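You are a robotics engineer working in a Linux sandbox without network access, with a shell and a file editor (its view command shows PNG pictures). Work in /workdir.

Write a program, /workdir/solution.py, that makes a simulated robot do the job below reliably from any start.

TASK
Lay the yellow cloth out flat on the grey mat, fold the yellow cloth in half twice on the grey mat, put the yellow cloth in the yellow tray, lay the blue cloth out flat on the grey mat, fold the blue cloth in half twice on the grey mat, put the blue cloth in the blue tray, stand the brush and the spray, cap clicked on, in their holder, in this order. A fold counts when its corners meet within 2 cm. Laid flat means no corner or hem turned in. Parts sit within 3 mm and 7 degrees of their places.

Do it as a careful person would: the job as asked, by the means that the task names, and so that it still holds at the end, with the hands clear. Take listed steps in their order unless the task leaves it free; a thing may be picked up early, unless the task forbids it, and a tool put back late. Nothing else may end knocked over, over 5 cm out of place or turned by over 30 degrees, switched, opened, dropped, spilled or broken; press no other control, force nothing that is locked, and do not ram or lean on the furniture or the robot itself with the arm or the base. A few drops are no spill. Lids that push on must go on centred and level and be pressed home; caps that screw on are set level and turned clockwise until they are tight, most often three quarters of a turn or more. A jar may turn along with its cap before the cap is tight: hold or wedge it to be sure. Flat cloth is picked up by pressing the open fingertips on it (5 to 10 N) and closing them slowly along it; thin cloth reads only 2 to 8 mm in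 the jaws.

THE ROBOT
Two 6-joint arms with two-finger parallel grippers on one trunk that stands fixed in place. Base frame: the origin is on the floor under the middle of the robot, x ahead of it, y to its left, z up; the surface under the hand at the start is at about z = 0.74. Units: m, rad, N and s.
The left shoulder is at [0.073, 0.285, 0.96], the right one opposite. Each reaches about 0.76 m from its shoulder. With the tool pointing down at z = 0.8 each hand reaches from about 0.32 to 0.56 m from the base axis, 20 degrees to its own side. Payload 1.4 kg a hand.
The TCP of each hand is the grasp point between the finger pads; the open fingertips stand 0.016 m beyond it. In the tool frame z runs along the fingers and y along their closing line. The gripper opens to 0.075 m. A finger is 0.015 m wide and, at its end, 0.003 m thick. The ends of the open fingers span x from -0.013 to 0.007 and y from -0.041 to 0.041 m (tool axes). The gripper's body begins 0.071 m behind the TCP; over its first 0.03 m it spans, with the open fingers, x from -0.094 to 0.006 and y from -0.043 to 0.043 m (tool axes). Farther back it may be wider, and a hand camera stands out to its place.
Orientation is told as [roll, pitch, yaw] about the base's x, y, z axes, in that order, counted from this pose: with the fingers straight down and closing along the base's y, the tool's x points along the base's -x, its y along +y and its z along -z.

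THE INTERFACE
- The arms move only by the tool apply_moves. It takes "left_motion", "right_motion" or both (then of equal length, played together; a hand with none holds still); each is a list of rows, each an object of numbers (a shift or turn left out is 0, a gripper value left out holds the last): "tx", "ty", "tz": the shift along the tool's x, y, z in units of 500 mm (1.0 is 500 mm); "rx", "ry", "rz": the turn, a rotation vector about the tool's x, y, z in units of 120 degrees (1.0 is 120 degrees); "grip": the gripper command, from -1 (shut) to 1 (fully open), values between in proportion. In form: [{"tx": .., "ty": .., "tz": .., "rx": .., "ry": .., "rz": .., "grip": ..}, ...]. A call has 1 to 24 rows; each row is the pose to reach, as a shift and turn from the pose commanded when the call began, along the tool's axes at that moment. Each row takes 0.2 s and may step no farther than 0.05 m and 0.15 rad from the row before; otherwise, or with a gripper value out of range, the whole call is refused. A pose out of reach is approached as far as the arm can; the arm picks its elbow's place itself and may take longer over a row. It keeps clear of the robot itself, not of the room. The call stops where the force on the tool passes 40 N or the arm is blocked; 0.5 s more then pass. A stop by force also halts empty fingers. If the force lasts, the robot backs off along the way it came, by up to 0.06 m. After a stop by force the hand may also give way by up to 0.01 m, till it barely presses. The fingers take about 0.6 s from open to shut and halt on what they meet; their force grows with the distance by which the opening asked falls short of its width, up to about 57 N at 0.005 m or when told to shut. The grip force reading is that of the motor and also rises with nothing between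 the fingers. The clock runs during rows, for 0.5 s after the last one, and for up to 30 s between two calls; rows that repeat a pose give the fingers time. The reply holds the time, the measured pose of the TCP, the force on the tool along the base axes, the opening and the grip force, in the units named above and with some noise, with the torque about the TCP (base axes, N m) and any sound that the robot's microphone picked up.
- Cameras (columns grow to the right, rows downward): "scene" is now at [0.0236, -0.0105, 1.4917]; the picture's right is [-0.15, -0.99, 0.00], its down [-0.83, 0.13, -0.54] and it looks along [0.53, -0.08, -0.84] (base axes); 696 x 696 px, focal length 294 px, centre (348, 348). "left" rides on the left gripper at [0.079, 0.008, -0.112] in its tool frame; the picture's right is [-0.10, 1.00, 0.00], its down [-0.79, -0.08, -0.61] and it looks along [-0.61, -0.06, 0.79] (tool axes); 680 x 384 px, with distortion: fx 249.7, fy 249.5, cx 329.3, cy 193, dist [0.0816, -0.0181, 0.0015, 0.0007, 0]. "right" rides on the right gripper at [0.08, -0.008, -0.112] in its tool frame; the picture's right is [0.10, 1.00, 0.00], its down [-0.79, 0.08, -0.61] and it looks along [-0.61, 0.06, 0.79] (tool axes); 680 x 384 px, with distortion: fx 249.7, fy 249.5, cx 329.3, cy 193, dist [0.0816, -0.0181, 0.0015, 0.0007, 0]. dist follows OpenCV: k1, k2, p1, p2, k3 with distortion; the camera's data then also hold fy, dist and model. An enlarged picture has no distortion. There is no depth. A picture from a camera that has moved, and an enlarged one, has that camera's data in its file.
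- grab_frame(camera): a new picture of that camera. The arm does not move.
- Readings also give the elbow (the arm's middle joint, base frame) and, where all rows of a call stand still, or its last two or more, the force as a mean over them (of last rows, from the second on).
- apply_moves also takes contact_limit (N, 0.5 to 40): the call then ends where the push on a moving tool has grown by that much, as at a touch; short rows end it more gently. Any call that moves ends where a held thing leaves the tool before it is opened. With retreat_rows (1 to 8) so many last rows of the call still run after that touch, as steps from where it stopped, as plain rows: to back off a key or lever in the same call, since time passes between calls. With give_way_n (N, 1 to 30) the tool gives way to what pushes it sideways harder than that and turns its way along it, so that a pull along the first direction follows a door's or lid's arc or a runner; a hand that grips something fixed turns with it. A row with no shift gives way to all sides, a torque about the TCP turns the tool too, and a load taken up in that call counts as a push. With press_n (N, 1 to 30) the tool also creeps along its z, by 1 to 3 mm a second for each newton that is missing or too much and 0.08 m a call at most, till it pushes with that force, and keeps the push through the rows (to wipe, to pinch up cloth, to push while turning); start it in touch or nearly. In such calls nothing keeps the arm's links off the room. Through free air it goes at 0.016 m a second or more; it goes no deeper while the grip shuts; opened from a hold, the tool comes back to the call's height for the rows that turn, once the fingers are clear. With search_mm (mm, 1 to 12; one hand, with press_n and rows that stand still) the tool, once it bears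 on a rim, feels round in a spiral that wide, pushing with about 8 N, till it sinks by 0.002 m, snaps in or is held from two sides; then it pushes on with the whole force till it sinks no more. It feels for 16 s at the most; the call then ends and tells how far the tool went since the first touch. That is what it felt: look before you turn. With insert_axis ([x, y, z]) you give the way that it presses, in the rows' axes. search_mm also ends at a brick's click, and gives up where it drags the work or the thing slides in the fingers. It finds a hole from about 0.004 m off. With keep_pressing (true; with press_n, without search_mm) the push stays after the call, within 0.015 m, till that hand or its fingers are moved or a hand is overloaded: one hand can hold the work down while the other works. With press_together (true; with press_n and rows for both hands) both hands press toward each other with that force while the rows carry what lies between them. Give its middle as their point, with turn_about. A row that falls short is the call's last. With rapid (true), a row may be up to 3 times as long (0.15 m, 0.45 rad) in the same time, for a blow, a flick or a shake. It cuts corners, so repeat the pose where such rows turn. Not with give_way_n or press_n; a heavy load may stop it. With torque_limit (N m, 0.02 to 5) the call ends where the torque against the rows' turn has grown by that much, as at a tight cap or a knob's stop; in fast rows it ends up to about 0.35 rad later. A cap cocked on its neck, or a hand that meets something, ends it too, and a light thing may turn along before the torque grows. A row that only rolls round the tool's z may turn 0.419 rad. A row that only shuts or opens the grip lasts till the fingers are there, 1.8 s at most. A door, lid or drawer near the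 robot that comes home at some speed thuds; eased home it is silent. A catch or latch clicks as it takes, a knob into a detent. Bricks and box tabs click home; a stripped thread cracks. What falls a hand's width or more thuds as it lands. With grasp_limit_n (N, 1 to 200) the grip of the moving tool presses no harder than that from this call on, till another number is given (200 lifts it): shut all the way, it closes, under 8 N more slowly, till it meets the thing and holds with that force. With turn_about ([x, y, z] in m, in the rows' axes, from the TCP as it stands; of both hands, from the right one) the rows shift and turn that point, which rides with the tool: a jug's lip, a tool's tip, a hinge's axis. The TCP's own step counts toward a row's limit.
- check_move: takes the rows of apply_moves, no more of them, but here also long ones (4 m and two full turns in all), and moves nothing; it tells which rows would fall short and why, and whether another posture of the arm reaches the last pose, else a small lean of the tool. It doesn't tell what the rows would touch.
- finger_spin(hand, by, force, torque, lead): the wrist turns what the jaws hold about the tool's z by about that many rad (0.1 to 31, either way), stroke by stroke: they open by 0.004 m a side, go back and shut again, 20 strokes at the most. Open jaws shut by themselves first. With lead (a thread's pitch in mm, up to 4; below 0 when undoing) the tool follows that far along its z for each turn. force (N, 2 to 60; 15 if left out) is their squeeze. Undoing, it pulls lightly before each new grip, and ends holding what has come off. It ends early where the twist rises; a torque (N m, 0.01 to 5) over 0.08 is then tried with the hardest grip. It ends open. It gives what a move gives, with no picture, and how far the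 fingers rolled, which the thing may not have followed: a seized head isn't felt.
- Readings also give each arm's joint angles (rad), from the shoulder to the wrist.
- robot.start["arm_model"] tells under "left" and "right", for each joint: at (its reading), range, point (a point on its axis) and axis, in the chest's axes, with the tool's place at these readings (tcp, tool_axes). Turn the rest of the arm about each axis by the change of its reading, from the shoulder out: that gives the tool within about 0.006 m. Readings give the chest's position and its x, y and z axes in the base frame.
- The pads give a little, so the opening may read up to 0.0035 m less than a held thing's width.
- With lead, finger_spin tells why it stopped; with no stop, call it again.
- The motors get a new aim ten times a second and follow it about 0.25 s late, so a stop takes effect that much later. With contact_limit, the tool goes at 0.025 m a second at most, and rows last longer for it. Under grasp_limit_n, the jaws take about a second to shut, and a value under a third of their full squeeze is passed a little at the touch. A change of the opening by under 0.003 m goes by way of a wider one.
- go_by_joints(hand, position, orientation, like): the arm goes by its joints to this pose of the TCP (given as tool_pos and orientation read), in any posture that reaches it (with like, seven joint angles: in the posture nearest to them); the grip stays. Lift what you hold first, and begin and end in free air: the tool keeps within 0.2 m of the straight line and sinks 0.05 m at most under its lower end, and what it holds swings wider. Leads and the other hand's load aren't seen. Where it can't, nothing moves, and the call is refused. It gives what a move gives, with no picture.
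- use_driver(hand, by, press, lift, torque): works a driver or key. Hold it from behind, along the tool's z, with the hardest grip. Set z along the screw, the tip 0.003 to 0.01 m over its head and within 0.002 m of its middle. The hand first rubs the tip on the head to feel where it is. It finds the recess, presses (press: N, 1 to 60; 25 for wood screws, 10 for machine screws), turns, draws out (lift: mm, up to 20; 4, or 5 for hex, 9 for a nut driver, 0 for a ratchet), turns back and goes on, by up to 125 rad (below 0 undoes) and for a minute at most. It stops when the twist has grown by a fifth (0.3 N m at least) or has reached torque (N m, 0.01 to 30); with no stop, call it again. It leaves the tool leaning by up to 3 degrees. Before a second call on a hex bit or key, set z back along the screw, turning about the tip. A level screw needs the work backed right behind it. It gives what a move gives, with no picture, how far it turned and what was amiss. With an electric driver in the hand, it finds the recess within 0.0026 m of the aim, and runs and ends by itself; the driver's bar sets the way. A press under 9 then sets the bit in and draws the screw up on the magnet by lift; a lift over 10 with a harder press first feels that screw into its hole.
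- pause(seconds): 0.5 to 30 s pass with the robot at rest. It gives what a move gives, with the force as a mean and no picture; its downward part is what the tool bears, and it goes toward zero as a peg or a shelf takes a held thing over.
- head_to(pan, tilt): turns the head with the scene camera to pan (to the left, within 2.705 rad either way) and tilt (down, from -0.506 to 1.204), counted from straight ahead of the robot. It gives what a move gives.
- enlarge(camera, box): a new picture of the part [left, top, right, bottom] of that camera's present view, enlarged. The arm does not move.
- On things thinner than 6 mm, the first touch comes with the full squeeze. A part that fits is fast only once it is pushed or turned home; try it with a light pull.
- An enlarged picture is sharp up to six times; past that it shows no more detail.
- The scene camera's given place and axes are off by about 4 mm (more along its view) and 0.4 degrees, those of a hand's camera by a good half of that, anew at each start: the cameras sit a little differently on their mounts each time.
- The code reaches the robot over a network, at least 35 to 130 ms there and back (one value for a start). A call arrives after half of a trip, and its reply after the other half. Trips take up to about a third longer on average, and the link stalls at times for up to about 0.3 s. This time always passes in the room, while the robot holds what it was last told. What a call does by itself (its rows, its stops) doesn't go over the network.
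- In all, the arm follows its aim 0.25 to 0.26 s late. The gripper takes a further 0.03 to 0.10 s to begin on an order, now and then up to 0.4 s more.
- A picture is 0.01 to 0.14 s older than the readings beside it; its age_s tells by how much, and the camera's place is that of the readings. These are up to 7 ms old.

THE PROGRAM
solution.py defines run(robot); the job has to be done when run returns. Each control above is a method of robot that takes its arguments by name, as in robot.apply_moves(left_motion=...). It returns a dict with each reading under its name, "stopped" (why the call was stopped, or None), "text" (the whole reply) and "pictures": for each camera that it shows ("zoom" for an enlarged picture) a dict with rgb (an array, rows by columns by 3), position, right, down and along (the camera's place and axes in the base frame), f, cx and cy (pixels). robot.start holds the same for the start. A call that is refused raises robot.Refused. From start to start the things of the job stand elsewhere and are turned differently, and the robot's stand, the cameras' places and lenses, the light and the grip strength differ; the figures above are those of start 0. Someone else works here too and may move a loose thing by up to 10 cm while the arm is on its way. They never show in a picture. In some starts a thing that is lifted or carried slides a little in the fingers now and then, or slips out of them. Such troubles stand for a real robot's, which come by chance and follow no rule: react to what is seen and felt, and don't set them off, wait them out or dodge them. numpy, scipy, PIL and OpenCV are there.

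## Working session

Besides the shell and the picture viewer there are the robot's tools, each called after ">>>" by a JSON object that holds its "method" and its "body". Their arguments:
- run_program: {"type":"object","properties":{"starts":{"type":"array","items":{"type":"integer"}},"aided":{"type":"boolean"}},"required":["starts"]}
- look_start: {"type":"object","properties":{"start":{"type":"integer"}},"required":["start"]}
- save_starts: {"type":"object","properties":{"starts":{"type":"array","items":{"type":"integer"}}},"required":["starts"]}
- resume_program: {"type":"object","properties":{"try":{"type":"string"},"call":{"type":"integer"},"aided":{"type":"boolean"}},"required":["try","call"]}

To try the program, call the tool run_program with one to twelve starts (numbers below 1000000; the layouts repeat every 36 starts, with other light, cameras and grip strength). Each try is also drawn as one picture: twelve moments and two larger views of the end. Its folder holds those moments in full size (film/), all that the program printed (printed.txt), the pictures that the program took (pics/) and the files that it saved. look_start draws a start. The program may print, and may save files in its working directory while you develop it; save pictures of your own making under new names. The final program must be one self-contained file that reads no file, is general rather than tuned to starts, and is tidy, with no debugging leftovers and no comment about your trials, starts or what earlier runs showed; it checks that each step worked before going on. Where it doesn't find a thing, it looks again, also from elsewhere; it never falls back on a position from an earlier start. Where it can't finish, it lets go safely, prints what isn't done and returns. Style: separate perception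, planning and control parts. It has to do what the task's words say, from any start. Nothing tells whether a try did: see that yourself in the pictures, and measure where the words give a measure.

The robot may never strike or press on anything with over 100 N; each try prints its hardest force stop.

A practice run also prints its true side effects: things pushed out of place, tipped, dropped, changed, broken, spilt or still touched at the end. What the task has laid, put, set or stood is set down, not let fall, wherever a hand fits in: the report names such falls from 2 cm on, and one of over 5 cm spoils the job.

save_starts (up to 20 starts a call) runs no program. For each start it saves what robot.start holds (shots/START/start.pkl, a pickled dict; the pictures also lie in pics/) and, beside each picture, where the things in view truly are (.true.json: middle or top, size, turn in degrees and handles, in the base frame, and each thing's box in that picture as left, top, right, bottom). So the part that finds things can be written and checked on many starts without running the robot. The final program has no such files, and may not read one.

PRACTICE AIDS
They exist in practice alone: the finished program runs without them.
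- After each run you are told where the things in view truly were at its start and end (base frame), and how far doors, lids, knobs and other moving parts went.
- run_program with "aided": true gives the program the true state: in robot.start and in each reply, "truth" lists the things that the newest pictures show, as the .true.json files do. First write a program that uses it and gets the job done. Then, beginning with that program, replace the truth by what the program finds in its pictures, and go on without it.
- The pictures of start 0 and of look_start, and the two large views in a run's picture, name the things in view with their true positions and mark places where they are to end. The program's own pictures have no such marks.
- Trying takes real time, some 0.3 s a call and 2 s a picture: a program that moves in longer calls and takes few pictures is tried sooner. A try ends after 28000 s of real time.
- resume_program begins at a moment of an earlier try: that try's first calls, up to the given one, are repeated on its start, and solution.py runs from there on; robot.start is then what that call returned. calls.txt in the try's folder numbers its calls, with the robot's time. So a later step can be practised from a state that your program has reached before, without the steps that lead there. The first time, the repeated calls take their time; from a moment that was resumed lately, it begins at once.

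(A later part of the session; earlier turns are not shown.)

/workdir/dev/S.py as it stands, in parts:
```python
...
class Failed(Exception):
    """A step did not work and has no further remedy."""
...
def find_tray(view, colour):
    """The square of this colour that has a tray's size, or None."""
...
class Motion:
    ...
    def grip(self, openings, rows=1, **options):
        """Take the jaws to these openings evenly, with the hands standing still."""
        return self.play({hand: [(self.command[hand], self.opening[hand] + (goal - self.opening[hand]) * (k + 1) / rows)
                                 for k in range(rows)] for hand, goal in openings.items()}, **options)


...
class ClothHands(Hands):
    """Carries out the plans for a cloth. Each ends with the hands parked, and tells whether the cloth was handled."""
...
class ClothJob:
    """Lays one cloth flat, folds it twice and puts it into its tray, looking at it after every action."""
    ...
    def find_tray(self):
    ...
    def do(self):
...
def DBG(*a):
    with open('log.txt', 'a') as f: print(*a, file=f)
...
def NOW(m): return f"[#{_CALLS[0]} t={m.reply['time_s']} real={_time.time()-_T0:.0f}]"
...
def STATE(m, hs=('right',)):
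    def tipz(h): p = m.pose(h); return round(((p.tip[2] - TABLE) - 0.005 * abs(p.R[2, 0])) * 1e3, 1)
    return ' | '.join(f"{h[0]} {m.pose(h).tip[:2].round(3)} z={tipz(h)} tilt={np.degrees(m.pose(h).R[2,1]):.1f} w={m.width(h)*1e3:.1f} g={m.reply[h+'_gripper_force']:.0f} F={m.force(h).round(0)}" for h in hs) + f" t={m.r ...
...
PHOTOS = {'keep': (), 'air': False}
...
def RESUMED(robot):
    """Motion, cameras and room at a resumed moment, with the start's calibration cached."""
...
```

```bash
cd /workdir && grep -h -E "SEEN.*(fold|stow)" runs/0[2-3]*/log.txt | wc -l; grep -E "SEEN.*(fold|stow)" runs/0[2-3]*/log.txt | cut -c1-190; ls runs | cut -d_ -f1 | uniq -c | tr '\n' ' '
```

```text
64
runs/024_start0/log.txt:SEEN yellow fold1 d021 A=320 len [261, 119, 253, 130] cgap [3, 6, 2, 1] hgap 2 tips [1.0, 0.2, 0.9, 0.9] over -19 [#139 t=184.8 real=507]
runs/024_start0/log.txt:SEEN yellow fold2 d029 A=320 len [259, 123, 251, 130] cgap [2, 11, 0, 2] hgap 3 tips [1.0, 0.0, 0.9, 0.9] over -16 [#169 t=217.1 real=651]
runs/024_start0/log.txt:SEEN yellow fold2 d037 A=310 len [243, 126, 254, 125] cgap [0, 5, 3, 4] hgap 6 tips [1.0, 0.1, 0.8, 0.9] over -19 [#202 t=252.4 real=784]
runs/024_start0/log.txt:SEEN yellow fold2 d045 A=191 len [133, 144, 139, 139] cgap [2, 1, 10, 6] hgap 8 tips [1.0, 1.0, 0.3, 0.6] over -49 [#229 t=279.7 real=914]
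runs/024_start0/log.txt:SEEN yellow stowed d051 A=190 len [133, 156, 152, 121] cgap [4, 1, 11, 7] hgap 9 tips [0.7, 1.0, 0.6, 0.0] over -56 [#257 t=309.3 real=1014]
runs/024_start1/log.txt:SEEN blue fold1 d014 A=308 len [123, 260, 123, 251] cgap [4, 7, 12, 5] hgap 8 tips [0.9, 0.0, 0.6, 0.9] over -9 [#106 t=139.0 real=375]
runs/024_start1/log.txt:SEEN blue fold2 d022 A=204 len [203, 223, 117, 118] cgap [0, 83, 4, 2] hgap 31 tips [0.9, 0.0, 0.1, 1.0] over -15 [#133 t=166.4 real=512]
runs/024_start1/log.txt:SEEN stowed None
runs/024_start12/log.txt:SEEN yellow fold1 d041 A=342 len [261, 138, 249, 134] cgap [6, 8, 4, 1] hgap 4 tips [0.9, 0.6, 0.9, 1.0] over -23 [#236 t=325.3 real=1017]
runs/024_start12/log.txt:SEEN yellow fold2 d049 A=186 len [124, 141, 149, 139] cgap [13, 6, 12, 6] hgap 10 tips [0.0, 0.7, 0.7, 0.9] over -27 [#260 t=351.8 real=1139]
runs/024_start12/log.txt:SEEN yellow stowed d055 A=192 len [141, 145, 146, 132] cgap [8, 14, 5, 12] hgap 7 tips [0.8, 0.0, 0.9, 0.0] over -46 [#289 t=382.2 real=1227]
runs/024_start15/log.txt:SEEN yellow fold1 d024 A=339 len [260, 131, 274, 128] cgap [6, 17, 15, 6] hgap 16 tips [1.0, 0.0, 0.0, 0.2] over -18 [#157 t=216.1 real=644]
runs/024_start2/log.txt:SEEN yellow fold1 d037 A=317 len [259, 122, 256, 123] cgap [5, 7, 2, 2] hgap 7 tips [0.9, 0.2, 0.5, 1.0] over -24 [#222 t=303.9 real=886]
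runs/024_start2/log.txt:SEEN yellow fold2 d045 A=193 len [150, 125, 151, 143] cgap [8, 9, 12, 9] hgap 11 tips [1.0, 0.4, 0.0, 0.3] over -33 [#249 t=331.5 real=1016]
runs/024_start2/log.txt:SEEN yellow stowed d051 A=188 len [143, 151, 125, 140] cgap [11, 3, 16, 13] hgap 10 tips [0.5, 0.9, 0.0, 0.0] over -47 [#277 t=362.5 real=1113]
runs/024_start24/log.txt:SEEN blue fold1 d030 A=314 len [258, 121, 250, 129] cgap [2, 5, 9, 3] hgap 11 tips [1.0, 1.0, 0.0, 0.7] over -31 [#191 t=258.7 real=775]
runs/024_start24/log.txt:SEEN blue fold2 d038 A=173 len [151, 118, 121, 147] cgap [25, 4, 4, 1] hgap 19 tips [0.0, 0.6, 0.0, 0.9] over -68 [#218 t=286.7 real=914]
runs/024_start24/log.txt:SEEN stowed None
runs/024_start4/log.txt:SEEN blue fold1 d014 A=315 len [112, 262, 132, 265] cgap [2, 12, 14, 9] hgap 8 tips [1.0, 0.2, 0.0, 0.6] over -9 [#105 t=136.2 real=354]
runs/024_start4/log.txt:SEEN blue fold2 d022 A=315 len [118, 260, 133, 252] cgap [5, 15, 9, 7] hgap 7 tips [0.7, 0.0, 0.4, 0.6] over -10 [#136 t=166.8 real=493]
runs/024_start5/log.txt:SEEN yellow fold1 d030 A=324 len [270, 124, 254, 133] cgap [27, 3, 10, 6] hgap 17 tips [0.0, 0.8, 0.2, 0.1] over -9 [#224 t=335.8 real=929]
runs/024_start7/log.txt:SEEN blue fold1 d012 A=330 len [128, 256, 132, 253] cgap [3, 2, 7, 4] hgap 8 tips [0.6, 0.9, 0.1, 0.9] over -23 [#91 t=116.2 real=331]
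runs/024_start7/log.txt:SEEN blue fold2 d020 A=316 len [118, 255, 135, 241] cgap [1, 2, 11, 1] hgap 11 tips [0.4, 1.0, 0.0, 1.0] over -23 [#122 t=149.9 real=495]
runs/024_start7/log.txt:SEEN blue fold1 d050 A=329 len [130, 257, 132, 254] cgap [6, 8, 14, 3] hgap 9 tips [0.2, 0.4, 0.0, 0.9] over -28 [#280 t=366.2 real=1279]
runs/024_start7/log.txt:SEEN blue fold2 d058 A=318 len [124, 252, 133, 249] cgap [2, 10, 4, 11] hgap 10 tips [0.2, 0.2, 0.2, 0.7] over -25 [#313 t=401.0 real=1414]
runs/024_start9/log.txt:SEEN yellow fold1 d024 A=328 len [256, 132, 259, 125] cgap [2, 5, 11, 3] hgap 5 tips [0.9, 0.8, 0.0, 0.8] over -17 [#154 t=197.3 real=600]
runs/024_start9/log.txt:SEEN yellow fold2 d032 A=325 len [258, 132, 252, 124] cgap [3, 6, 3, 3] hgap 4 tips [1.0, 0.6, 0.1, 0.7] over -17 [#187 t=231.8 real=739]
runs/024_start9/log.txt:SEEN yellow fold2 d040 A=322 len [256, 131, 250, 124] cgap [2, 7, 3, 3] hgap 3 tips [1.0, 0.2, 0.1, 0.7] over -17 [#220 t=267.4 real=906]
runs/024_start9/log.txt:SEEN yellow fold2 d048 A=318 len [258, 133, 242, 124] cgap [3, 12, 2, 3] hgap 8 tips [1.0, 0.4, 0.1, 0.7] over -16 [#253 t=301.9 real=1042]
runs/024_start9/log.txt:SEEN yellow stowed d053 A=90 len [123, 48, 135, 95] cgap [4, 0, 1, 0] hgap 1 tips [0.8, 1.0, 0.0, 0.0] over 142 [#269 t=323.2 real=1130]
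runs/027_start0/log.txt:SEEN yellow fold1 d015 A=334 len [297, 127, 263, 124] cgap [12, 38, 1, 4] hgap 28 tips [0.9, 0.0, 0.8, 0.3] over -2 [#49 t=195.8 real=158]
runs/029_start0/log.txt:SEEN yellow fold1 d004 A=331 len [132, 255, 126, 267] cgap [3, 1, 9, 8] hgap 9 tips [1.0, 1.0, 0.8, 0.2] over -33 [#20 t=189.1 real=92]
runs/029_start0/log.txt:SEEN yellow fold1 d010 A=294 len [113, 253, 135, 230] cgap [0, 11, 22, 3] hgap 18 tips [0.0, 0.2, 0.0, 0.2] over -21 [#88 t=280.2 real=384]
runs/032_start0/log.txt:SEEN yellow fold1 d015 A=325 len [269, 127, 252, 125] cgap [14, 4, 2, 1] hgap 12 tips [0.5, 1.0, 0.9, 0.9] over -30 [#83 t=280.7 real=290]
runs/033_start0/log.txt:SEEN yellow fold1 d017 A=319 len [261, 119, 256, 134] cgap [6, 11, 6, 2] hgap 6 tips [1.0, 0.0, 0.9, 0.9] over -24 [#130 t=197.0 real=556]
runs/033_start0/log.txt:SEEN yellow fold2 d025 A=187 len [142, 121, 149, 145] cgap [8, 6, 5, 18] hgap 15 tips [0.9, 0.6, 0.0, 0.0] over -45 [#157 t=228.5 real=713]
runs/033_start1/log.txt:SEEN blue fold1 d013 A=327 len [125, 262, 126, 274] cgap [22, 10, 7, 7] hgap 17 tips [0.0, 0.1, 0.9, 1.0] over -22 [#122 t=187.5 real=556]
runs/033_start1/log.txt:SEEN blue fold1 d027 A=319 len [124, 261, 124, 256] cgap [6, 2, 8, 5] hgap 4 tips [0.2, 0.7, 0.4, 0.9] over -27 [#246 t=411.0 real=1439]
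runs/033_start1/log.txt:SEEN blue fold2 d035 A=170 len [138, 123, 147, 117] cgap [6, 9, 1, 2] hgap 9 tips [0.8, 0.4, 0.6, 0.6] over -53 [#273 t=441.8 real=1561]
runs/033_start10/log.txt:SEEN blue fold1 d035 A=324 len [130, 262, 125, 253] cgap [2, 2, 10, 2] hgap 4 tips [0.9, 1.0, 1.0, 1.0] over -14 [#236 t=367.9 real=1164]
runs/033_start10/log.txt:SEEN blue fold2 d043 A=172 len [124, 129, 151, 129] cgap [5, 1, 10, 9] hgap 8 tips [0.8, 1.0, 0.2, 0.6] over -60 [#262 t=404.6 real=1334]
runs/033_start10/log.txt:SEEN stowed None
runs/033_start12/log.txt:SEEN yellow fold1 d009 A=328 len [257, 130, 255, 126] cgap [2, 4, 1, 0] hgap 2 tips [1.0, 1.0, 0.6, 1.0] over -10 [#90 t=134.5 real=370]
runs/033_start12/log.txt:SEEN yellow fold2 d017 A=170 len [134, 128, 136, 127] cgap [0, 4, 8, 2] hgap 4 tips [1.0, 1.0, 0.6, 1.0] over -53 [#115 t=165.6 real=540]
runs/033_start12/log.txt:SEEN yellow fold1 d029 A=341 len [255, 120, 256, 147] cgap [2, 3, 3, 6] hgap 6 tips [1.0, 1.0, 0.7, 0.8] over -5 [#221 t=349.0 real=1200]
runs/033_start12/log.txt:SEEN yellow fold2 d037 A=188 len [138, 212, 137, 102] cgap [13, 13, 26, 9] hgap 16 tips [0.0, 0.8, 0.0, 0.0] over 34 [#247 t=386.6 real=1332]
runs/033_start12/log.txt:SEEN yellow fold2 d039 A=188 len [138, 211, 136, 102] cgap [13, 14, 26, 9] hgap 16 tips [0.0, 0.7, 0.0, 0.0] over 34 [#252 t=396.4 real=1347]
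runs/033_start24/log.txt:SEEN blue fold1 d015 A=321 len [251, 123, 266, 128] cgap [4, 7, 9, 12] hgap 4 tips [0.7, 0.7, 0.5, 0.0] over -21 [#117 t=175.0 real=554]
runs/033_start24/log.txt:SEEN blue fold2 d024 A=171 len [133, 128, 122, 146] cgap [10, 2, 9, 4] hgap 7 tips [0.7, 1.0, 0.5, 0.8] over -22 [#152 t=220.6 real=774]
runs/033_start4/log.txt:SEEN blue fold1 d009 A=321 len [126, 247, 127, 262] cgap [9, 4, 2, 4] hgap 10 tips [0.6, 0.9, 0.2, 0.9] over -24 [#89 t=129.2 real=368]
runs/033_start4/log.txt:SEEN blue fold1 d015 A=307 len [229, 134, 236, 136] cgap [15, 2, 10, 5] hgap 17 tips [0.0, 0.3, 0.9, 0.8] over -25 [#118 t=171.9 real=558]
runs/033_start4/log.txt:SEEN blue fold1 d027 A=332 len [144, 251, 111, 270] cgap [11, 5, 8, 13] hgap 9 tips [1.0, 0.6, 0.8, 0.0] over -24 [#234 t=361.3 real=1294]
runs/033_start4/log.txt:SEEN blue fold2 d035 A=209 len [205, 123, 122, 205] cgap [41, 9, 7, 5] hgap 15 tips [0.0, 0.0, 0.8, 0.1] over -57 [#270 t=407.5 real=1476]
runs/033_start4/log.txt:SEEN stowed None
runs/033_start7/log.txt:SEEN blue fold1 d031 A=336 len [129, 260, 132, 258] cgap [5, 10, 5, 6] hgap 9 tips [0.7, 0.8, 0.2, 0.9] over -26 [#256 t=391.2 real=1540]
runs/033_start7/log.txt:SEEN blue fold2 d040 A=190 len [150, 136, 140, 131] cgap [13, 3, 9, 2] hgap 10 tips [0.9, 0.9, 0.9, 0.9] over -43 [#291 t=430.8 real=1691]
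runs/033_start9/log.txt:SEEN yellow fold1 d033 A=334 len [262, 130, 254, 130] cgap [3, 6, 0, 1] hgap 4 tips [1.0, 0.9, 0.5, 0.8] over -8 [#221 t=309.8 real=903]
runs/033_start9/log.txt:SEEN yellow fold2 d043 A=175 len [130, 144, 126, 131] cgap [4, 3, 2, 4] hgap 1 tips [0.8, 0.8, 1.0, 0.6] over -51 [#256 t=349.4 real=1087]
runs/033_start9/log.txt:SEEN stowed None
runs/034_start25/log.txt:SEEN blue fold1 d045 A=309 len [136, 256, 107, 265] cgap [22, 4, 5, 11] hgap 18 tips [0.0, 0.9, 0.3, 0.1] over -16 [#272 t=374.2 real=1184]
runs/034_start5/log.txt:SEEN yellow fold1 d038 A=330 len [277, 128, 254, 127] cgap [9, 18, 1, 12] hgap 15 tips [0.7, 0.0, 0.6, 0.0] over -8 [#243 t=340.1 real=1038]
runs/034_start9/log.txt:SEEN yellow fold1 d043 A=322 len [127, 260, 123, 254] cgap [1, 3, 4, 2] hgap 2 tips [1.0, 1.0, 0.5, 0.9] over -2 [#271 t=343.2 real=1057]
runs/034_start9/log.txt:SEEN yellow fold2 d052 A=189 len [180, 123, 130, 149] cgap [39, 4, 5, 4] hgap 28 tips [0.0, 0.9, 0.5, 0.3] over -19 [#303 t=379.9 real=1228]
runs/034_start9/log.txt:SEEN stowed None
      1 003       1 004       3 005       1 006       1 007       1 008       1 009      12 010       3 011       1 012       3 013       2 014       6 015       7 016       8 017      12 018      12 019       3 020      12 021       3 022       2 023      12 024       1 025       2 026       1 027       1 028       1 029       1 030       1 031       1 032      12 033      12 034       1 035       1 036       1 037       1 038       1 039       1 040       1 041       1 042       1 043 
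```

```bash
cd /workdir && cat dev/mo.py | head -30; ls runs/033_start12 | head -80; python3 dev/mo.py 7 260 $(ls runs/033_start*/d*_fold1.jpg runs/034_start*/d*_fold1.jpg | head -14) $(ls runs/033_start*/d*_fold2.jpg runs/034_start*/d*_fold2.jpg)
```

```text
"""mo.py cols width files... -> /tmp/a.png (rows as high as their highest picture)"""
import sys
from PIL import Image,ImageDraw
cols,w=int(sys.argv[1]),int(sys.argv[2]); ims=[]
for f in sys.argv[3:]:
    i=Image.open(f).convert('RGB'); i=i.resize((w,int(i.size[1]*w/i.size[0])),Image.LANCZOS); p=f.split('/'); ImageDraw.Draw(i).text((2,1),p[-2].replace('start','')+' '+p[-1][1:-4],fill=(255,80,255)); ims.append(i)
rows=[ims[k:k+cols] for k in range(0,len(ims),cols)]; H=[max(i.size[1] for i in r) for r in rows]
W=Image.new('RGB',(w*min(cols,len(ims)),sum(H)))
for r,row in enumerate(rows):
    for c,i in enumerate(row): W.paste(i,(c*w,sum(H[:r])))
W.save('/tmp/a.png')
cal.pk
calls.txt
d001_items.pk
d002_heap.pk
d003_heap.jpg
d004_drag.pk
d005_drag.jpg
d006_hang.pk
d007_hang.jpg
d008_fold1.pk
d009_fold1.jpg
d010_flaps.pk
d011_flaps.pk
d012_snap_lifted.jpg
d013_air.jpg
d014_snap_down.jpg
d015_snap_free.jpg
d016_fold2.pk
d017_fold2.jpg
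d018_hang.pk
d019_hang.jpg
d020_hang.pk
d021_hang.jpg
d022_span.pk
d023_span.jpg
d024_hang.pk
d025_hang.jpg
d026_stretch.pk
d027_stretch.jpg
d028_fold1.pk
d029_fold1.jpg
d030_flaps.pk
d031_flaps.pk
d032_snap_lifted.jpg
d033_air.jpg
d034_snap_down.jpg
d035_snap_free.jpg
d036_fold2.pk
d037_fold2.jpg
d038_fold2.pk
d039_fold2.jpg
film
film.png
log.txt
pics
printed.txt
solution.py
texts.txt
```

View /tmp/a.png

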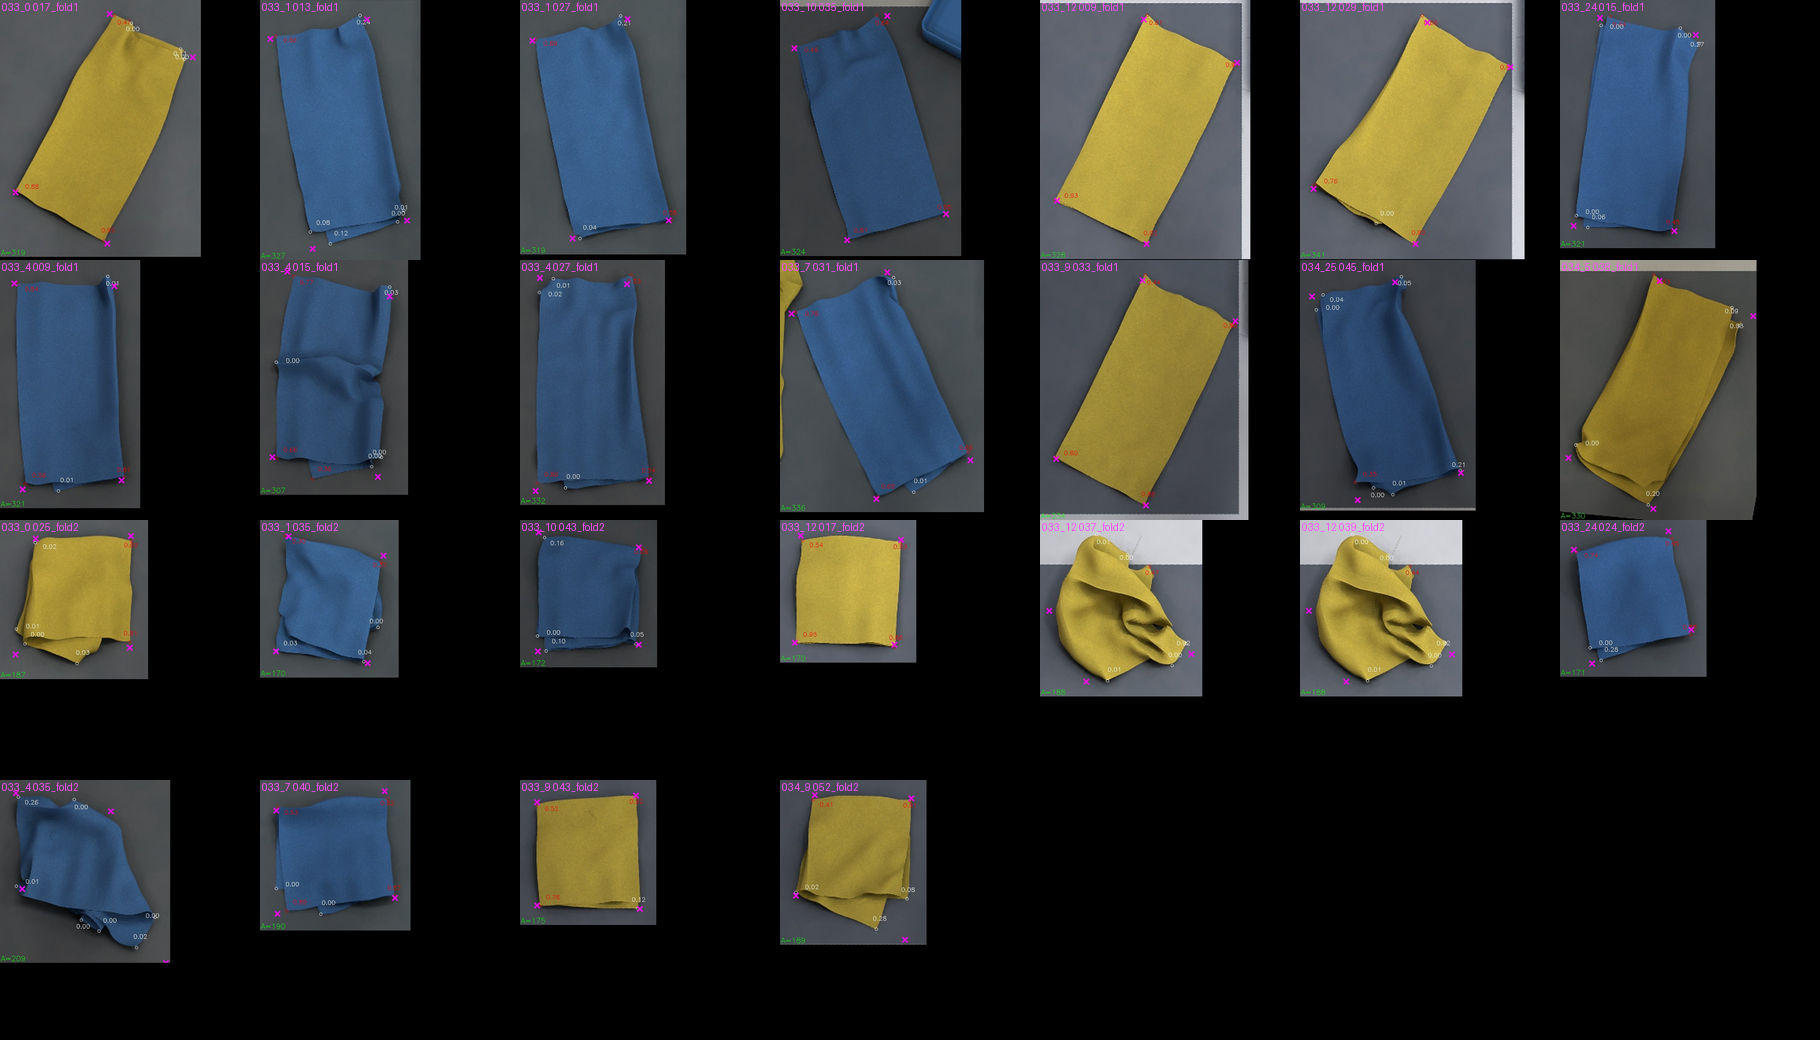

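```bash
cd /workdir && L=""; for s in 033_start0 033_start1 033_start10 033_start12 033_start24 033_start4 033_start7 033_start9; do for f in $(ls runs/$s/d*_fold2.jpg | head -1); do n=$(basename $f | cut -c2-4); a=$(ls runs/$s/d*_air.jpg | awk -v n=$n '{m=substr($0,length($0)-10,3); if (m<n) l=$0} END{print l}'); L="$L $a"; done; done; L="$L runs/033_start12/d033_air.jpg"; echo $L; python3 dev/mo.py 5 380 $L; grep -h -A12 " fold2 " runs/033_start0/log.txt runs/034_start9/log.txt | grep -v "^SEEN" | cut -c1-230 | head -40
```

```text
runs/033_start0/d021_air.jpg runs/033_start1/d031_air.jpg runs/033_start10/d039_air.jpg runs/033_start12/d013_air.jpg runs/033_start24/d020_air.jpg runs/033_start4/d031_air.jpg runs/033_start7/d036_air.jpg runs/033_start9/d039_air.jpg runs/033_start12/d033_air.jpg
 fold2 -0.0 spine [0.471 0.044] {'left': ([0.464, 0.032], 0.5), 'right': ([0.417, -0.055], 0.6)}
 landed 23.0 l [0.462 0.034] z=-4.5 tilt=-0.9 w=50.6 g=0 F=[ 1.  1. 24.] | r [ 0.411 -0.061] z=-6.4 tilt=0.7 w=49.9 g=0 F=[-3. -4. 30.] t=206.0 #136 miss [[-2.2, 2.0], [-6.0, -5.7]]
 closed l [0.463 0.032] z=-4.5 tilt=-0.7 w=2.8 g=13 F=[ 2.  0. 24.] | r [ 0.419 -0.054] z=-6.5 tilt=0.2 w=4.3 g=17 F=[-2. -2. 27.] t=208.8 #137
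 flaps left [109.  95.] [0.4639, 0.0317] -2.066
 flaps right [87. 93.] [0.417, -0.055] 1.075
 carried l [0.463 0.03 ] z=121.9 tilt=-0.1 w=2.7 g=12 F=[-3. -0. -1.] | r [ 0.418 -0.053] z=123.6 tilt=-0.3 w=2.3 g=6 F=[6. 4. 0.] t=212.2 #140
 carried l [0.473 0.108] z=5.1 tilt=0.4 w=2.7 g=12 F=[-7.  1.  2.] | r [0.474 0.013] z=7.0 tilt=-0.7 w=2.3 g=6 F=[-7. -2.  2.] t=218.9 #145
 carried l [0.475 0.109] z=7.8 tilt=0.2 w=17.9 g=0 F=[-3.  1.  0.] | r [0.476 0.009] z=7.6 tilt=0.0 w=18.5 g=0 F=[-4. -1. -0.] t=222.4 #150
 carried l [0.504 0.11 ] z=10.0 tilt=0.2 w=17.9 g=0 F=[-5. -0.  1.] | r [0.504 0.008] z=9.3 tilt=-0.3 w=18.5 g=0 F=[-8. -2.  2.] t=223.6 #151
STATE 0
 hem [[0.37, -0.008], [0.498, -0.01]] -0.48 inf None
 landed 7.0 l [0.386 0.102] z=0.9 tilt=-0.0 w=49.8 g=0 F=[-2.  2. 12.] | r [0.477 0.014] z=1.6 tilt=0.2 w=50.4 g=0 F=[-3. -2. 11.] t=237.7 #161 miss [[-0.5, 0.3], [-0.9, -0.1]]
 closed l [0.386 0.097] z=1.0 tilt=-0.6 w=3.2 g=57 F=[-0.  0. 11.] | r [0.47  0.014] z=1.5 tilt=2.1 w=2.6 g=36 F=[-6. -4. 10.] t=247.1 #162
 carried l [0.255 0.065] z=204.9 tilt=9.9 w=3.2 g=57 F=[-2.  2. -3.] | r [ 0.254 -0.061] z=208.1 tilt=-0.6 w=2.6 g=35 F=[3. 2. 1.] t=250.5 #163
 carried l [0.256 0.071] z=208.6 tilt=10.8 w=3.2 g=58 F=[ 1. -1. -1.] | r [ 0.256 -0.07 ] z=209.6 tilt=-1.6 w=2.6 g=35 F=[-1.  0. -3.] t=251.6 #164
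 carried l [0.258 0.075] z=211.4 tilt=0.9 w=3.2 g=56 F=[-5. -0. -4.] | r [ 0.258 -0.073] z=212.2 tilt=6.5 w=2.6 g=34 F=[-5.  0. -3.] t=252.7 #165
 gap 0.148 0.126
 carried l [0.49 0.07] z=12.9 tilt=0.5 w=3.2 g=57 F=[-10.   2.   2.] | r [ 0.491 -0.069] z=13.1 tilt=8.1 w=2.6 g=34 F=[-9. -1.  2.] t=256.6 #166
STATE 0
 drag 0.27 left [0.439 0.065] [ 0.435 -0.109  0.752] 6
--
 fold2 -0.0 spine [0.449 0.054] {'left': ([0.454, 0.041], 0.5), 'right': ([0.49, -0.05], 0.6)}
 landed 23.0 l [0.448 0.047] z=-2.4 tilt=-0.2 w=42.0 g=0 F=[-0.  2. 27.] | r [ 0.486 -0.054] z=-1.7 tilt=0.8 w=41.6 g=0 F=[-2. -1. 22.] t=352.1 #277 miss [[-6.6, 6.6], [-3.7, -4.0]]
 closed l [0.45  0.045] z=-2.6 tilt=-0.2 w=3.7 g=14 F=[-2.  2. 25.] | r [ 0.483 -0.054] z=-2.6 tilt=1.5 w=5.0 g=13 F=[ 1. -0. 22.] t=354.7 #278
 flaps left [111. 103.] [0.4503, 0.0454] -1.199
 flaps right [103. 107.] [0.4828, -0.0542] 1.942
 carried l [0.452 0.044] z=117.0 tilt=-0.5 w=3.1 g=10 F=[-2.  0. -2.] | r [ 0.489 -0.051] z=115.7 tilt=-4.4 w=1.6 g=54 F=[ 6.  2. -1.] t=357.9 #281
 carried l [0.421 0.162] z=24.6 tilt=-1.2 w=3.1 g=10 F=[-5. -1.  1.] | r [0.425 0.058] z=21.2 tilt=-0.8 w=1.6 g=54 F=[-6. -3.  2.] t=363.3 #284
 carried l [0.459 0.161] z=19.8 tilt=-1.0 w=3.1 g=10 F=[-7. -0.  1.] | r [0.464 0.057] z=16.8 tilt=-0.7 w=1.6 g=54 F=[-7. -3.  1.] t=364.4 #287
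 carried l [0.476 0.161] z=4.4 tilt=-0.9 w=3.2 g=12 F=[-6.  0.  3.] | r [0.481 0.06 ] z=5.4 tilt=-1.0 w=1.6 g=54 F=[-7. -4.  3.] t=365.5 #290
 carried l [0.478 0.159] z=6.5 tilt=-1.3 w=18.2 g=0 F=[-8.  1.  2.] | r [0.483 0.058] z=5.5 tilt=-0.3 w=17.8 g=0 F=[-6. -2.  2.] t=373.2 #295
 carried l [0.503 0.16 ] z=7.9 tilt=-1.0 w=18.2 g=0 F=[-11.  -1.   2.] | r [0.509 0.057] z=3.3 tilt=-0.4 w=17.8 g=0 F=[-10.  -3.   1.] t=375.1 #297
STATE 0
FORCED quartered
 landed 7.0 l [0.482 0.156] z=1.7 tilt=-2.8 w=50.1 g=0 F=[-7.  2.  4.] t=387.1 #310 miss [[-5.3, -0.4]]
 closed l [0.466 0.142] z=2.5 tilt=-1.4 w=2.5 g=54 F=[3. 2. 5.] t=389.4 #311
 carried l [0.669 0.376] z=16.7 tilt=26.4 w=2.5 g=54 F=[-3. -1.  2.] t=394.5 #313
STATE 4
DONE [#320 t=400.5 real=1319]
```

View /tmp/a.png

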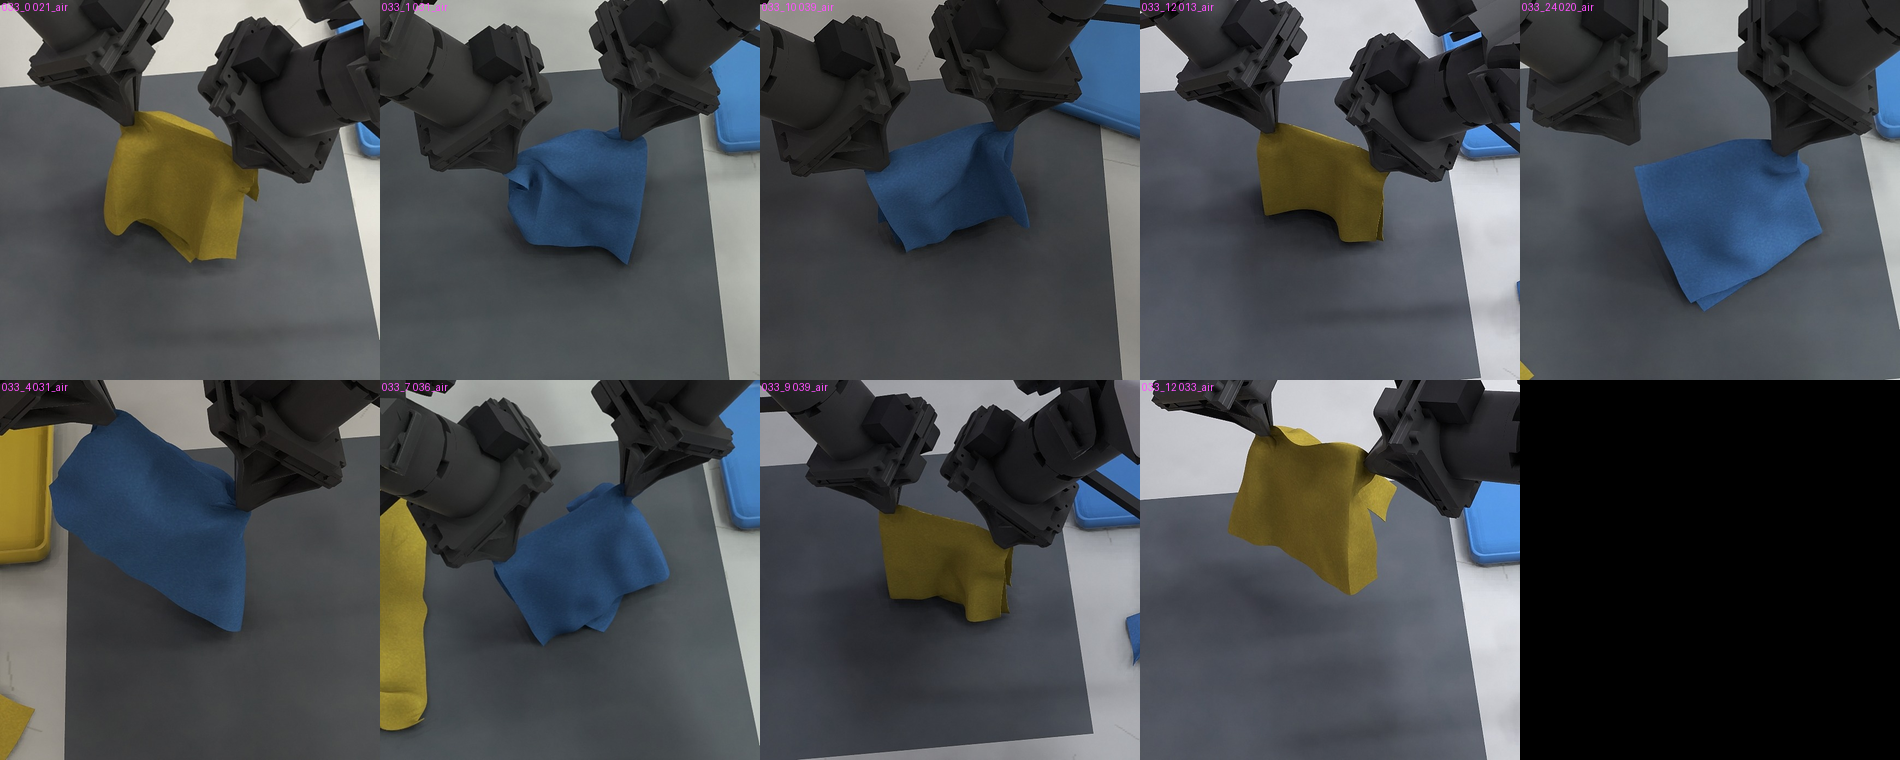

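```bash
cd /workdir && cat > dev/f2.py <<'E'
import sys,glob,re
for run in sys.argv[2:]:
  for f in sorted(glob.glob(f'runs/{run}_start*/log.txt')):
    L=open(f).read().split('\n'); on=False
    for l in L:
        if l.startswith(' '+sys.argv[1]+' '): on=True; out=[f.split('/')[1].replace('start',''), 'lean '+' '.join(re.findall(r'\], (-?[\d.]+)\)',l))]; n=0
        elif on:
            wg=' '.join(f'{w}/{g}' for w,g in re.findall(r'w=([\d.]+) g=(\d+)',l))
            if l.startswith(' landed'): out.append('z '+' '.join(re.findall(r'z=(-?[\d.]+)',l))+' F '+' '.join(x.split()[-1].strip('.') for x in re.findall(r'F=\[([^\]]*)\]',l)))
            if l.startswith(' closed'): out.append('C '+wg)
            if l.startswith(' flaps'): out.append(re.search(r'\[[^\]]*\]',l).group(0).replace('.','').replace('  ',' '))
            if l.startswith(' carried') and n<2: out.append('L '+wg); n+=1
            if l.startswith('SEEN'): on=False; print(' | '.join(out), '=>', ' '.join(l.split()[4:]).split(' tips')[0].replace(',',''))
E
python3 dev/f2.py fold2 024 033 034 | cut -c1-260; echo; python3 dev/f2.py fold1 033 034 | cut -c1-220
```

```text
024_0 | lean 0.7 0.3 | z -0.8 1.4 F 9 13 | C 0.2/44 2.5/43 | z -1.8 F 12 | C 0.0/44 | z -2.3 F 15 | C 0.0/9 => A=320 len [259 123 251 130] cgap [2 11 0 2] hgap 3
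024_0 | lean 0.6 0.4 | z -0.2 1.3 F 7 13 | C 0.1/0 3.5/16 | z -1.8 F 13 | C 0.2/43 | z -1.8 F 13 | C 0.0/44 => A=310 len [243 126 254 125] cgap [0 5 3 4] hgap 6
024_0 | lean 0.6 0.4 | z 0.5 1.2 F 8 13 | C 2.2/23 3.1/23 | L 2.2/24 2.5/20 | L 2.2/23 2.5/20 => A=191 len [133 144 139 139] cgap [2 1 10 6] hgap 8
024_1 | lean 0.3 0.7 | z 1.2 0.9 F 11 9 | C 2.3/9 2.2/9 | L 2.2/8 2.2/9 | L 2.2/8 2.2/8 => A=204 len [203 223 117 118] cgap [0 83 4 2] hgap 31
024_12 | lean 0.3 0.6 | z 0.6 0.3 F 11 12 | C 2.6/60 2.1/59 | L 2.6/59 2.1/59 | L 2.6/59 2.1/58 => A=186 len [124 141 149 139] cgap [13 6 12 6] hgap 10
024_2 | lean 0.5 0.6 | z -0.0 0.0 F 11 10 | C 1.4/55 3.3/7 | L 1.4/55 3.3/8 | L 1.4/55 3.4/8 => A=193 len [150 125 151 143] cgap [8 9 12 9] hgap 11
024_24 | lean 0.5 0.5 | z -2.3 -0.5 F 7 8 | C 1.9/57 1.7/57 | L 1.9/57 1.7/58 | L 1.9/57 1.7/57 => A=173 len [151 118 121 147] cgap [25 4 4 1] hgap 19
024_4 | lean 0.3 0.7 | z 0.1 -1.7 F 12 9 | C 1.6/35 0.3/0 | z -2.7 F 13 | C 0.1/5 | z -2.7 F 12 | C 0.0/0 => A=315 len [118 260 133 252] cgap [5 15 9 7] hgap 7
024_7 | lean 0.5 0.5 | z 2.5 -0.9 F 11 8 | C 2.0/59 0.0/45 | z -1.7 F 13 | C 0.0/43 | z -1.6 F 15 | C 0.1/41 => A=316 len [118 255 135 241] cgap [1 2 11 1] hgap 11
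024_7 | lean 0.5 0.5 | z 2.0 0.2 F 8 8 | C 1.5/43 0.0/1 | z -0.0 F 10 | C 0.0/45 | z -0.3 F 11 | C 0.0/45 => A=318 len [124 252 133 249] cgap [2 10 4 11] hgap 10
024_9 | lean 0.5 0.5 | z 2.5 -0.8 F 7 9 | C 4.6/7 0.0/39 | z -1.6 F 12 | C 0.2/40 | z -2.1 F 13 | C 0.0/40 => A=325 len [258 132 252 124] cgap [3 6 3 3] hgap 4
024_9 | lean 0.5 0.5 | z 2.1 0.5 F 11 7 | C 4.1/10 0.2/42 | z -1.1 F 9 | C 0.0/41 | z -1.4 F 13 | C 0.0/41 => A=322 len [256 131 250 124] cgap [2 7 3 3] hgap 3
024_9 | lean 0.5 0.5 | z 1.9 0.4 F 9 6 | C 4.2/9 0.0/42 | z -0.5 F 11 | C 0.2/42 | z -1.8 F 14 | C 0.1/38 => A=318 len [258 133 242 124] cgap [3 12 2 3] hgap 8
033_0 | lean 0.5 0.6 | z -4.5 -6.4 F 24 30 | C 2.8/13 4.3/17 | [109 95] | [87 93] | L 2.7/12 2.3/6 | L 2.7/12 2.3/6 => A=187 len [142 121 149 145] cgap [8 6 5 18] hgap 15
033_1 | lean 0.4 0.7 | z 0.6 -0.8 F 17 16 | C 3.1/60 3.5/7 | [117 103] | [101 115] | L 2.3/60 1.8/60 | L 2.3/60 1.8/60 => A=170 len [138 123 147 117] cgap [6 9 1 2] hgap 9
033_10 | lean 0.6 0.6 | z -3.0 -2.2 F 26 25 | C 5.9/7 6.0/11 | [107 91] | [ 99 103] | L 2.2/57 2.1/57 | L 2.2/56 2.1/57 => A=172 len [124 129 151 129] cgap [5 1 10 9] hgap 8
033_12 | lean 0.5 0.6 | z -7.5 -9.7 F 30 32 | C 6.1/19 4.0/15 | [103 87] | [77 97] | L 2.1/59 3.6/12 | L 2.1/59 3.7/13 => A=170 len [134 128 136 127] cgap [0 4 8 2] hgap 4
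033_12 | lean 0.4 0.6 | z -7.6 -9.8 F 30 30 | C 3.1/12 6.3/13 | [113 87] | [ 73 107] | L 2.4/7 1.7/60 | L 2.4/7 1.8/59 => A=188 len [138 212 137 102] cgap [13 13 26 9] hgap 16
033_24 | lean 0.5 0.6 | z -11.0 -11.1 F 29 27 | C 4.1/1 3.8/2 | [111 111] | [113 123] | z -9.8 F 26 | C 5.6/9 | [ 77 105] | L 5.5/0 2.3/57 | L 5.5/0 2.4/57 => A=171 len [133 128 122 146] cgap [10 2 9 4] hgap 7
033_4 | lean 0.5 0.6 | z -4.8 -6.5 F 26 26 | C 1.6/55 2.6/13 | [105 97] | [101 133] | z -7.0 F 27 | C 3.8/10 | [115 135] | z 1.9 F 4 | C 25.5/0 | [133 133] => A=307 len [229 134 236 136] cgap [15 2 10 5] hgap 17
033_4 | lean 0.5 0.6 | z -4.4 -6.4 F 28 22 | C 4.7/14 0.2/42 | [109 101] | z -8.9 F 26 | C 1.8/54 | [ 81 119] | L 2.2/54 1.5/54 | L 2.2/53 1.5/54 => A=209 len [205 123 122 205] cgap [41 9 7 5] hgap 15
033_7 | lean 0.5 0.6 | z 1.1 -0.8 F 20 19 | C 2.8/18 5.3/7 | [111 103] | [101 125] | z -1.4 F 22 | C 8.0/40 | [ 87 135] | L 2.1/13 2.8/10 | L 2.1/13 2.8/11 => A=190 len [150 136 140 131] cgap [13 3 9 2] hgap 10
033_9 | lean 0.5 0.6 | z 0.5 -0.8 F 22 20 | C 6.2/8 4.1/6 | [113 121] | [117 111] | z 0.2 -5.8 F 21 26 | C 5.3/12 5.2/13 | [107 99] | [89 99] | L 2.3/54 2.2/54 | L 2.3/54 2.2/54 => A=175 len [130 144 126 131] cgap [4 3 2 4] hgap 1
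034_9 | lean 0.5 0.6 | z -2.4 -1.7 F 27 22 | C 3.7/14 5.0/13 | [111 103] | [103 107] | L 3.1/10 1.6/54 | L 3.1/10 1.6/54 => A=189 len [180 123 130 149] cgap [39 4 5 4] hgap 28

033_0 | lean 0.2 0.2 | z -0.0 1.1 F 10 10 | C 2.4/11 2.8/8 | L 2.3/12 1.9/57 | L 2.4/11 1.9/57 => A=319 len [261 119 256 134] cgap [6 11 6 2] hgap 6
033_1 | lean 0.2 0.2 | z 1.4 0.3 F 11 10 | C 1.7/60 2.1/7 | L 1.7/60 2.2/6 | L 1.7/60 2.2/6 => A=327 len [125 262 126 274] cgap [22 10 7 7] hgap 17
033_1 | lean 0.2 0.2 | z 1.5 0.8 F 7 7 | C 1.7/60 3.8/13 | L 1.7/60 2.0/60 | L 1.7/61 2.0/60 => A=319 len [124 261 124 256] cgap [6 2 8 5] hgap 4
033_10 | lean 0.2 0.3 | z 1.2 2.6 F 10 10 | C 5.6/6 1.6/57 | L 1.7/57 1.6/57 | L 1.8/57 1.8/57 => A=324 len [130 262 125 253] cgap [2 2 10 2] hgap 4
033_12 | lean 0.2 0.2 | z 1.1 -0.3 F 11 10 | C 4.7/9 1.5/59 | L 1.7/59 1.5/59 | L 1.7/59 1.5/59 => A=328 len [257 130 255 126] cgap [2 4 1 0] hgap 2
033_12 | lean 0.2 0.2 | z 1.0 -0.0 F 10 10 | C 1.6/59 5.7/14 | L 1.6/59 2.3/59 | L 1.6/59 2.4/59 => A=341 len [255 120 256 147] cgap [2 3 3 6] hgap 6
033_24 | lean 0.2 0.2 | z -2.0 0.6 F 9 10 | C 1.8/57 1.9/57 | L 1.8/57 1.9/57 | L 1.7/57 1.9/57 => A=321 len [251 123 266 128] cgap [4 7 9 12] hgap 4
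033_4 | lean 0.5 0.2 | z 1.2 -0.4 F 9 10 | C 5.5/6 2.5/6 | L 1.5/54 1.9/54 | L 1.9/54 1.9/54 => A=321 len [126 247 127 262] cgap [9 4 2 4] hgap 10
033_4 | lean 0.2 0.2 | z 0.6 0.1 F 8 7 | C 2.5/6 1.7/54 | L 2.5/6 1.7/54 | L 2.5/6 1.7/54 => A=332 len [144 251 111 270] cgap [11 5 8 13] hgap 9
033_7 | lean 0.2 0.2 | z 4.0 0.5 F 7 5 | C 1.6/59 2.3/9 | L 1.6/59 2.3/9 | L 1.6/59 2.3/9 => A=336 len [129 260 132 258] cgap [5 10 5 6] hgap 9
033_9 | lean 0.2 0.3 | z 0.9 1.3 F 10 10 | C 1.9/54 2.0/54 | L 1.9/54 2.0/55 | L 1.9/54 2.0/54 => A=334 len [262 130 254 130] cgap [3 6 0 1] hgap 4
034_25 | lean 0.2 0.3 | z 1.3 -0.1 F 5 9 | C 1.6/57 2.0/57 | [109 109] | [87 99] | L 1.6/57 2.0/57 | L 1.6/58 2.0/57 => A=309 len [136 256 107 265] cgap [22 4 5 11] hgap 18
034_5 | lean 0.2 0.2 | z 1.5 0.8 F 6 10 | C 1.7/53 1.8/53 | [105 103] | [105 91] | L 1.7/52 1.8/53 | L 1.7/53 1.8/53 => A=330 len [277 128 254 127] cgap [9 18 1 12] hgap 15
034_9 | lean 0.2 0.2 | z 1.0 0.4 F 8 8 | C 1.7/54 1.7/54 | [109 107] | [103 107] | L 1.7/54 1.7/54 | L 1.7/54 1.7/54 => A=322 len [127 260 123 254] cgap [1 3 4 2] hgap 2
```

```bash
cd /workdir && grep -E "SEEN|fold1|fold2|/workdir" runs/033_start12/log.txt | head -12 | cut -c1-200; sed -n '60,95p' runs/033_start12/calls.txt | cut -c1-100 | tr '\n' ';'; echo; grep -n "grasp_limit" -r src dev/*.py | grep -v "^dev/S.py" | cut -c1-160; cat build.py; ls cal
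```

```text
/workdir/runs/033_start12 Square(middle=array([0.4358, 0.0608]), yaw=0.0) [#36 t=48.2 real=81]
SEEN yellow heap d003 A=305 len [220, 108, 212, 198] cgap [39, 5, 16, 30] hgap 27 tips [0.0, 0.0, 0.0, 0.0] over 160 [#41 t=48.2 real=95]
SEEN yellow drag d005 A=627 len [251, 251, 249, 254] cgap [1, 11, 1, 5] hgap 8 tips [1.0, 0.7, 0.9, 1.0] over 0 [#55 t=73.5 real=142]
SEEN yellow hang d007 A=641 len [255, 251, 252, 258] cgap [1, 8, 1, 4] hgap 5 tips [0.9, 0.7, 0.9, 1.0] over -23 [#73 t=104.4 real=245]
 fold1 60.0 {'left': ([0.454, 0.162], 0.2), 'right': ([0.452, -0.065], 0.2)}
SEEN yellow fold1 d009 A=328 len [257, 130, 255, 126] cgap [2, 4, 1, 0] hgap 2 tips [1.0, 1.0, 0.6, 1.0] over -10 [#90 t=134.5 real=370]
 fold2 -0.0 spine [0.468 0.071] {'left': ([0.462, 0.058], 0.5), 'right': ([0.419, -0.033], 0.6)}
SEEN yellow fold2 d017 A=170 len [134, 128, 136, 127] cgap [0, 4, 8, 2] hgap 4 tips [1.0, 1.0, 0.6, 1.0] over -53 [#115 t=165.6 real=540]
SEEN yellow hang d019 A=322 len [127, 256, 125, 256] cgap [2, 1, 2, 3] hgap 1 tips [1.0, 1.0, 0.9, 0.9] over -17 [#135 t=199.4 real=705]
SEEN yellow hang d021 A=312 len [244, 124, 243, 135] cgap [3, 5, 9, 6] hgap 10 tips [1.0, 0.4, 0.4, 0.9] over -39 [#155 t=239.3 real=857]
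SEEN yellow span d023 A=342 len [78, 221, 284, 213] cgap [6, 16, 4, 9] hgap 15 tips [0.0, 0.0, 0.4, 0.4] over -28 [#172 t=268.2 real=961]
SEEN yellow hang d025 A=608 len [237, 245, 259, 249] cgap [2, 2, 21, 4] hgap 11 tips [0.8, 0.9, 0.0, 1.0] over -13 [#191 t=301.7 real=1065]
60 82.4 s apply_moves;61 85.0 s apply_moves;62 88.3 s apply_moves;63 91.6 s apply_moves;64 92.8 s apply_moves;65 93.7 s apply_moves;66 95.1 s apply_moves;67 95.9 s apply_moves;68 97.1 s apply_moves;69 100.0 s apply_moves;70 101.2 s apply_moves;71 104.4 s apply_moves;72 104.5 s enlarge;73 104.8 s enlarge;74 108.9 s apply_moves;75 109.0 s enlarge;76 110.2 s apply_moves;77 111.4 s apply_moves;78 114.1 s apply_moves;79 116.7 s apply_moves;80 122.2 s apply_moves;81 124.1 s apply_moves;82 124.9 s apply_moves;83 126.3 s apply_moves;84 127.4 s apply_moves;85 128.2 s apply_moves;86 129.5 s apply_moves;87 130.8 s apply_moves;88 134.5 s apply_moves;89 134.6 s enlarge;90 134.8 s enlarge;91 138.8 s apply_moves;92 138.9 s enlarge;93 140.0 s apply_moves;94 141.9 s apply_moves;95 144.6 s apply_moves;
"""build.py [experiment.py] | build.py final : concatenates src/ into solution.py (and dev/S.py for offline use)."""
import glob,sys,re
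src=''.join(open(f).read() for f in sorted(glob.glob('/workdir/src/*.py')))
dbg=open('/workdir/dev/dbg.py').read()
open('/workdir/dev/S.py','w').write(src+dbg)
if len(sys.argv)>1 and sys.argv[1]=='final':
    out=''.join(l for l in src.splitlines(True) if not re.match(r'\s*(DBG|SAVE|SNAP|AIR|SIGHT)\(',l) and '#DEV' not in l).rstrip()+'\n'
else:
    out=src+dbg+''.join(open(f).read() for f in sys.argv[1:])
compile(out,'solution.py','exec')
open('/workdir/solution.py','w').write(out)
0.pk
033_0.pk
033_1.pk
033_10.pk
033_12.pk
033_15.pk
033_2.pk
033_24.pk
033_4.pk
033_5.pk
033_6.pk
033_7.pk
033_9.pk
2.pk
7.pk
```

```bash
cd /workdir && cp cal/033_12.pk cal/12.pk && cat > dev/e21.py <<'E'
PHOTOS['keep'] = ('closed', 'lifted', 'low', 'dragged', 'down', 'free'); PHOTOS['air'] = True
_stroke = ClothHands.stroke
def stroke(self, pinches, leads, floor, shares):
    _stroke(self, pinches, leads, floor, shares)
    if shares[-1] == 0:
        m = self.motion; DBG(' s0', STATE(m, pinches))
        m.grip(dict.fromkeys(pinches, 0.0)); DBG(' s1 again', STATE(m, pinches))
        m.grip(dict.fromkeys(pinches, 0.0), grasp_limit_n=50); DBG(' s2 limit', STATE(m, pinches))
        m.grip(dict.fromkeys(pinches, 0.0), grasp_limit_n=200); DBG(' s3 200', STATE(m, pinches))
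ClothHands.stroke = stroke
def DEV_HOOK(job):
    global _STEP
    _STEP += 1
    if _STEP > 3: raise Failed('end')
    if job.state != _STEP and _STEP: DBG('FORCED', _STEP); job.state = _STEP
_STEP = 0
def run(robot):
    try:
        m, c, room = RESUMED(robot)
        jobs = {cc: ClothJob(m, c, room, cc, s) for cc, s in (('yellow', 1), ('blue', -1))}
        for j in jobs.values(): j.find_tray()
        jobs['yellow'].do(); DBG('DONE', NOW(m))
    except Failed as e: DBG('FAILED', e)
    except Exception:
        import traceback; DBG(traceback.format_exc())
E
python3 build.py dev/e21.py
```

```text
(no output)
```

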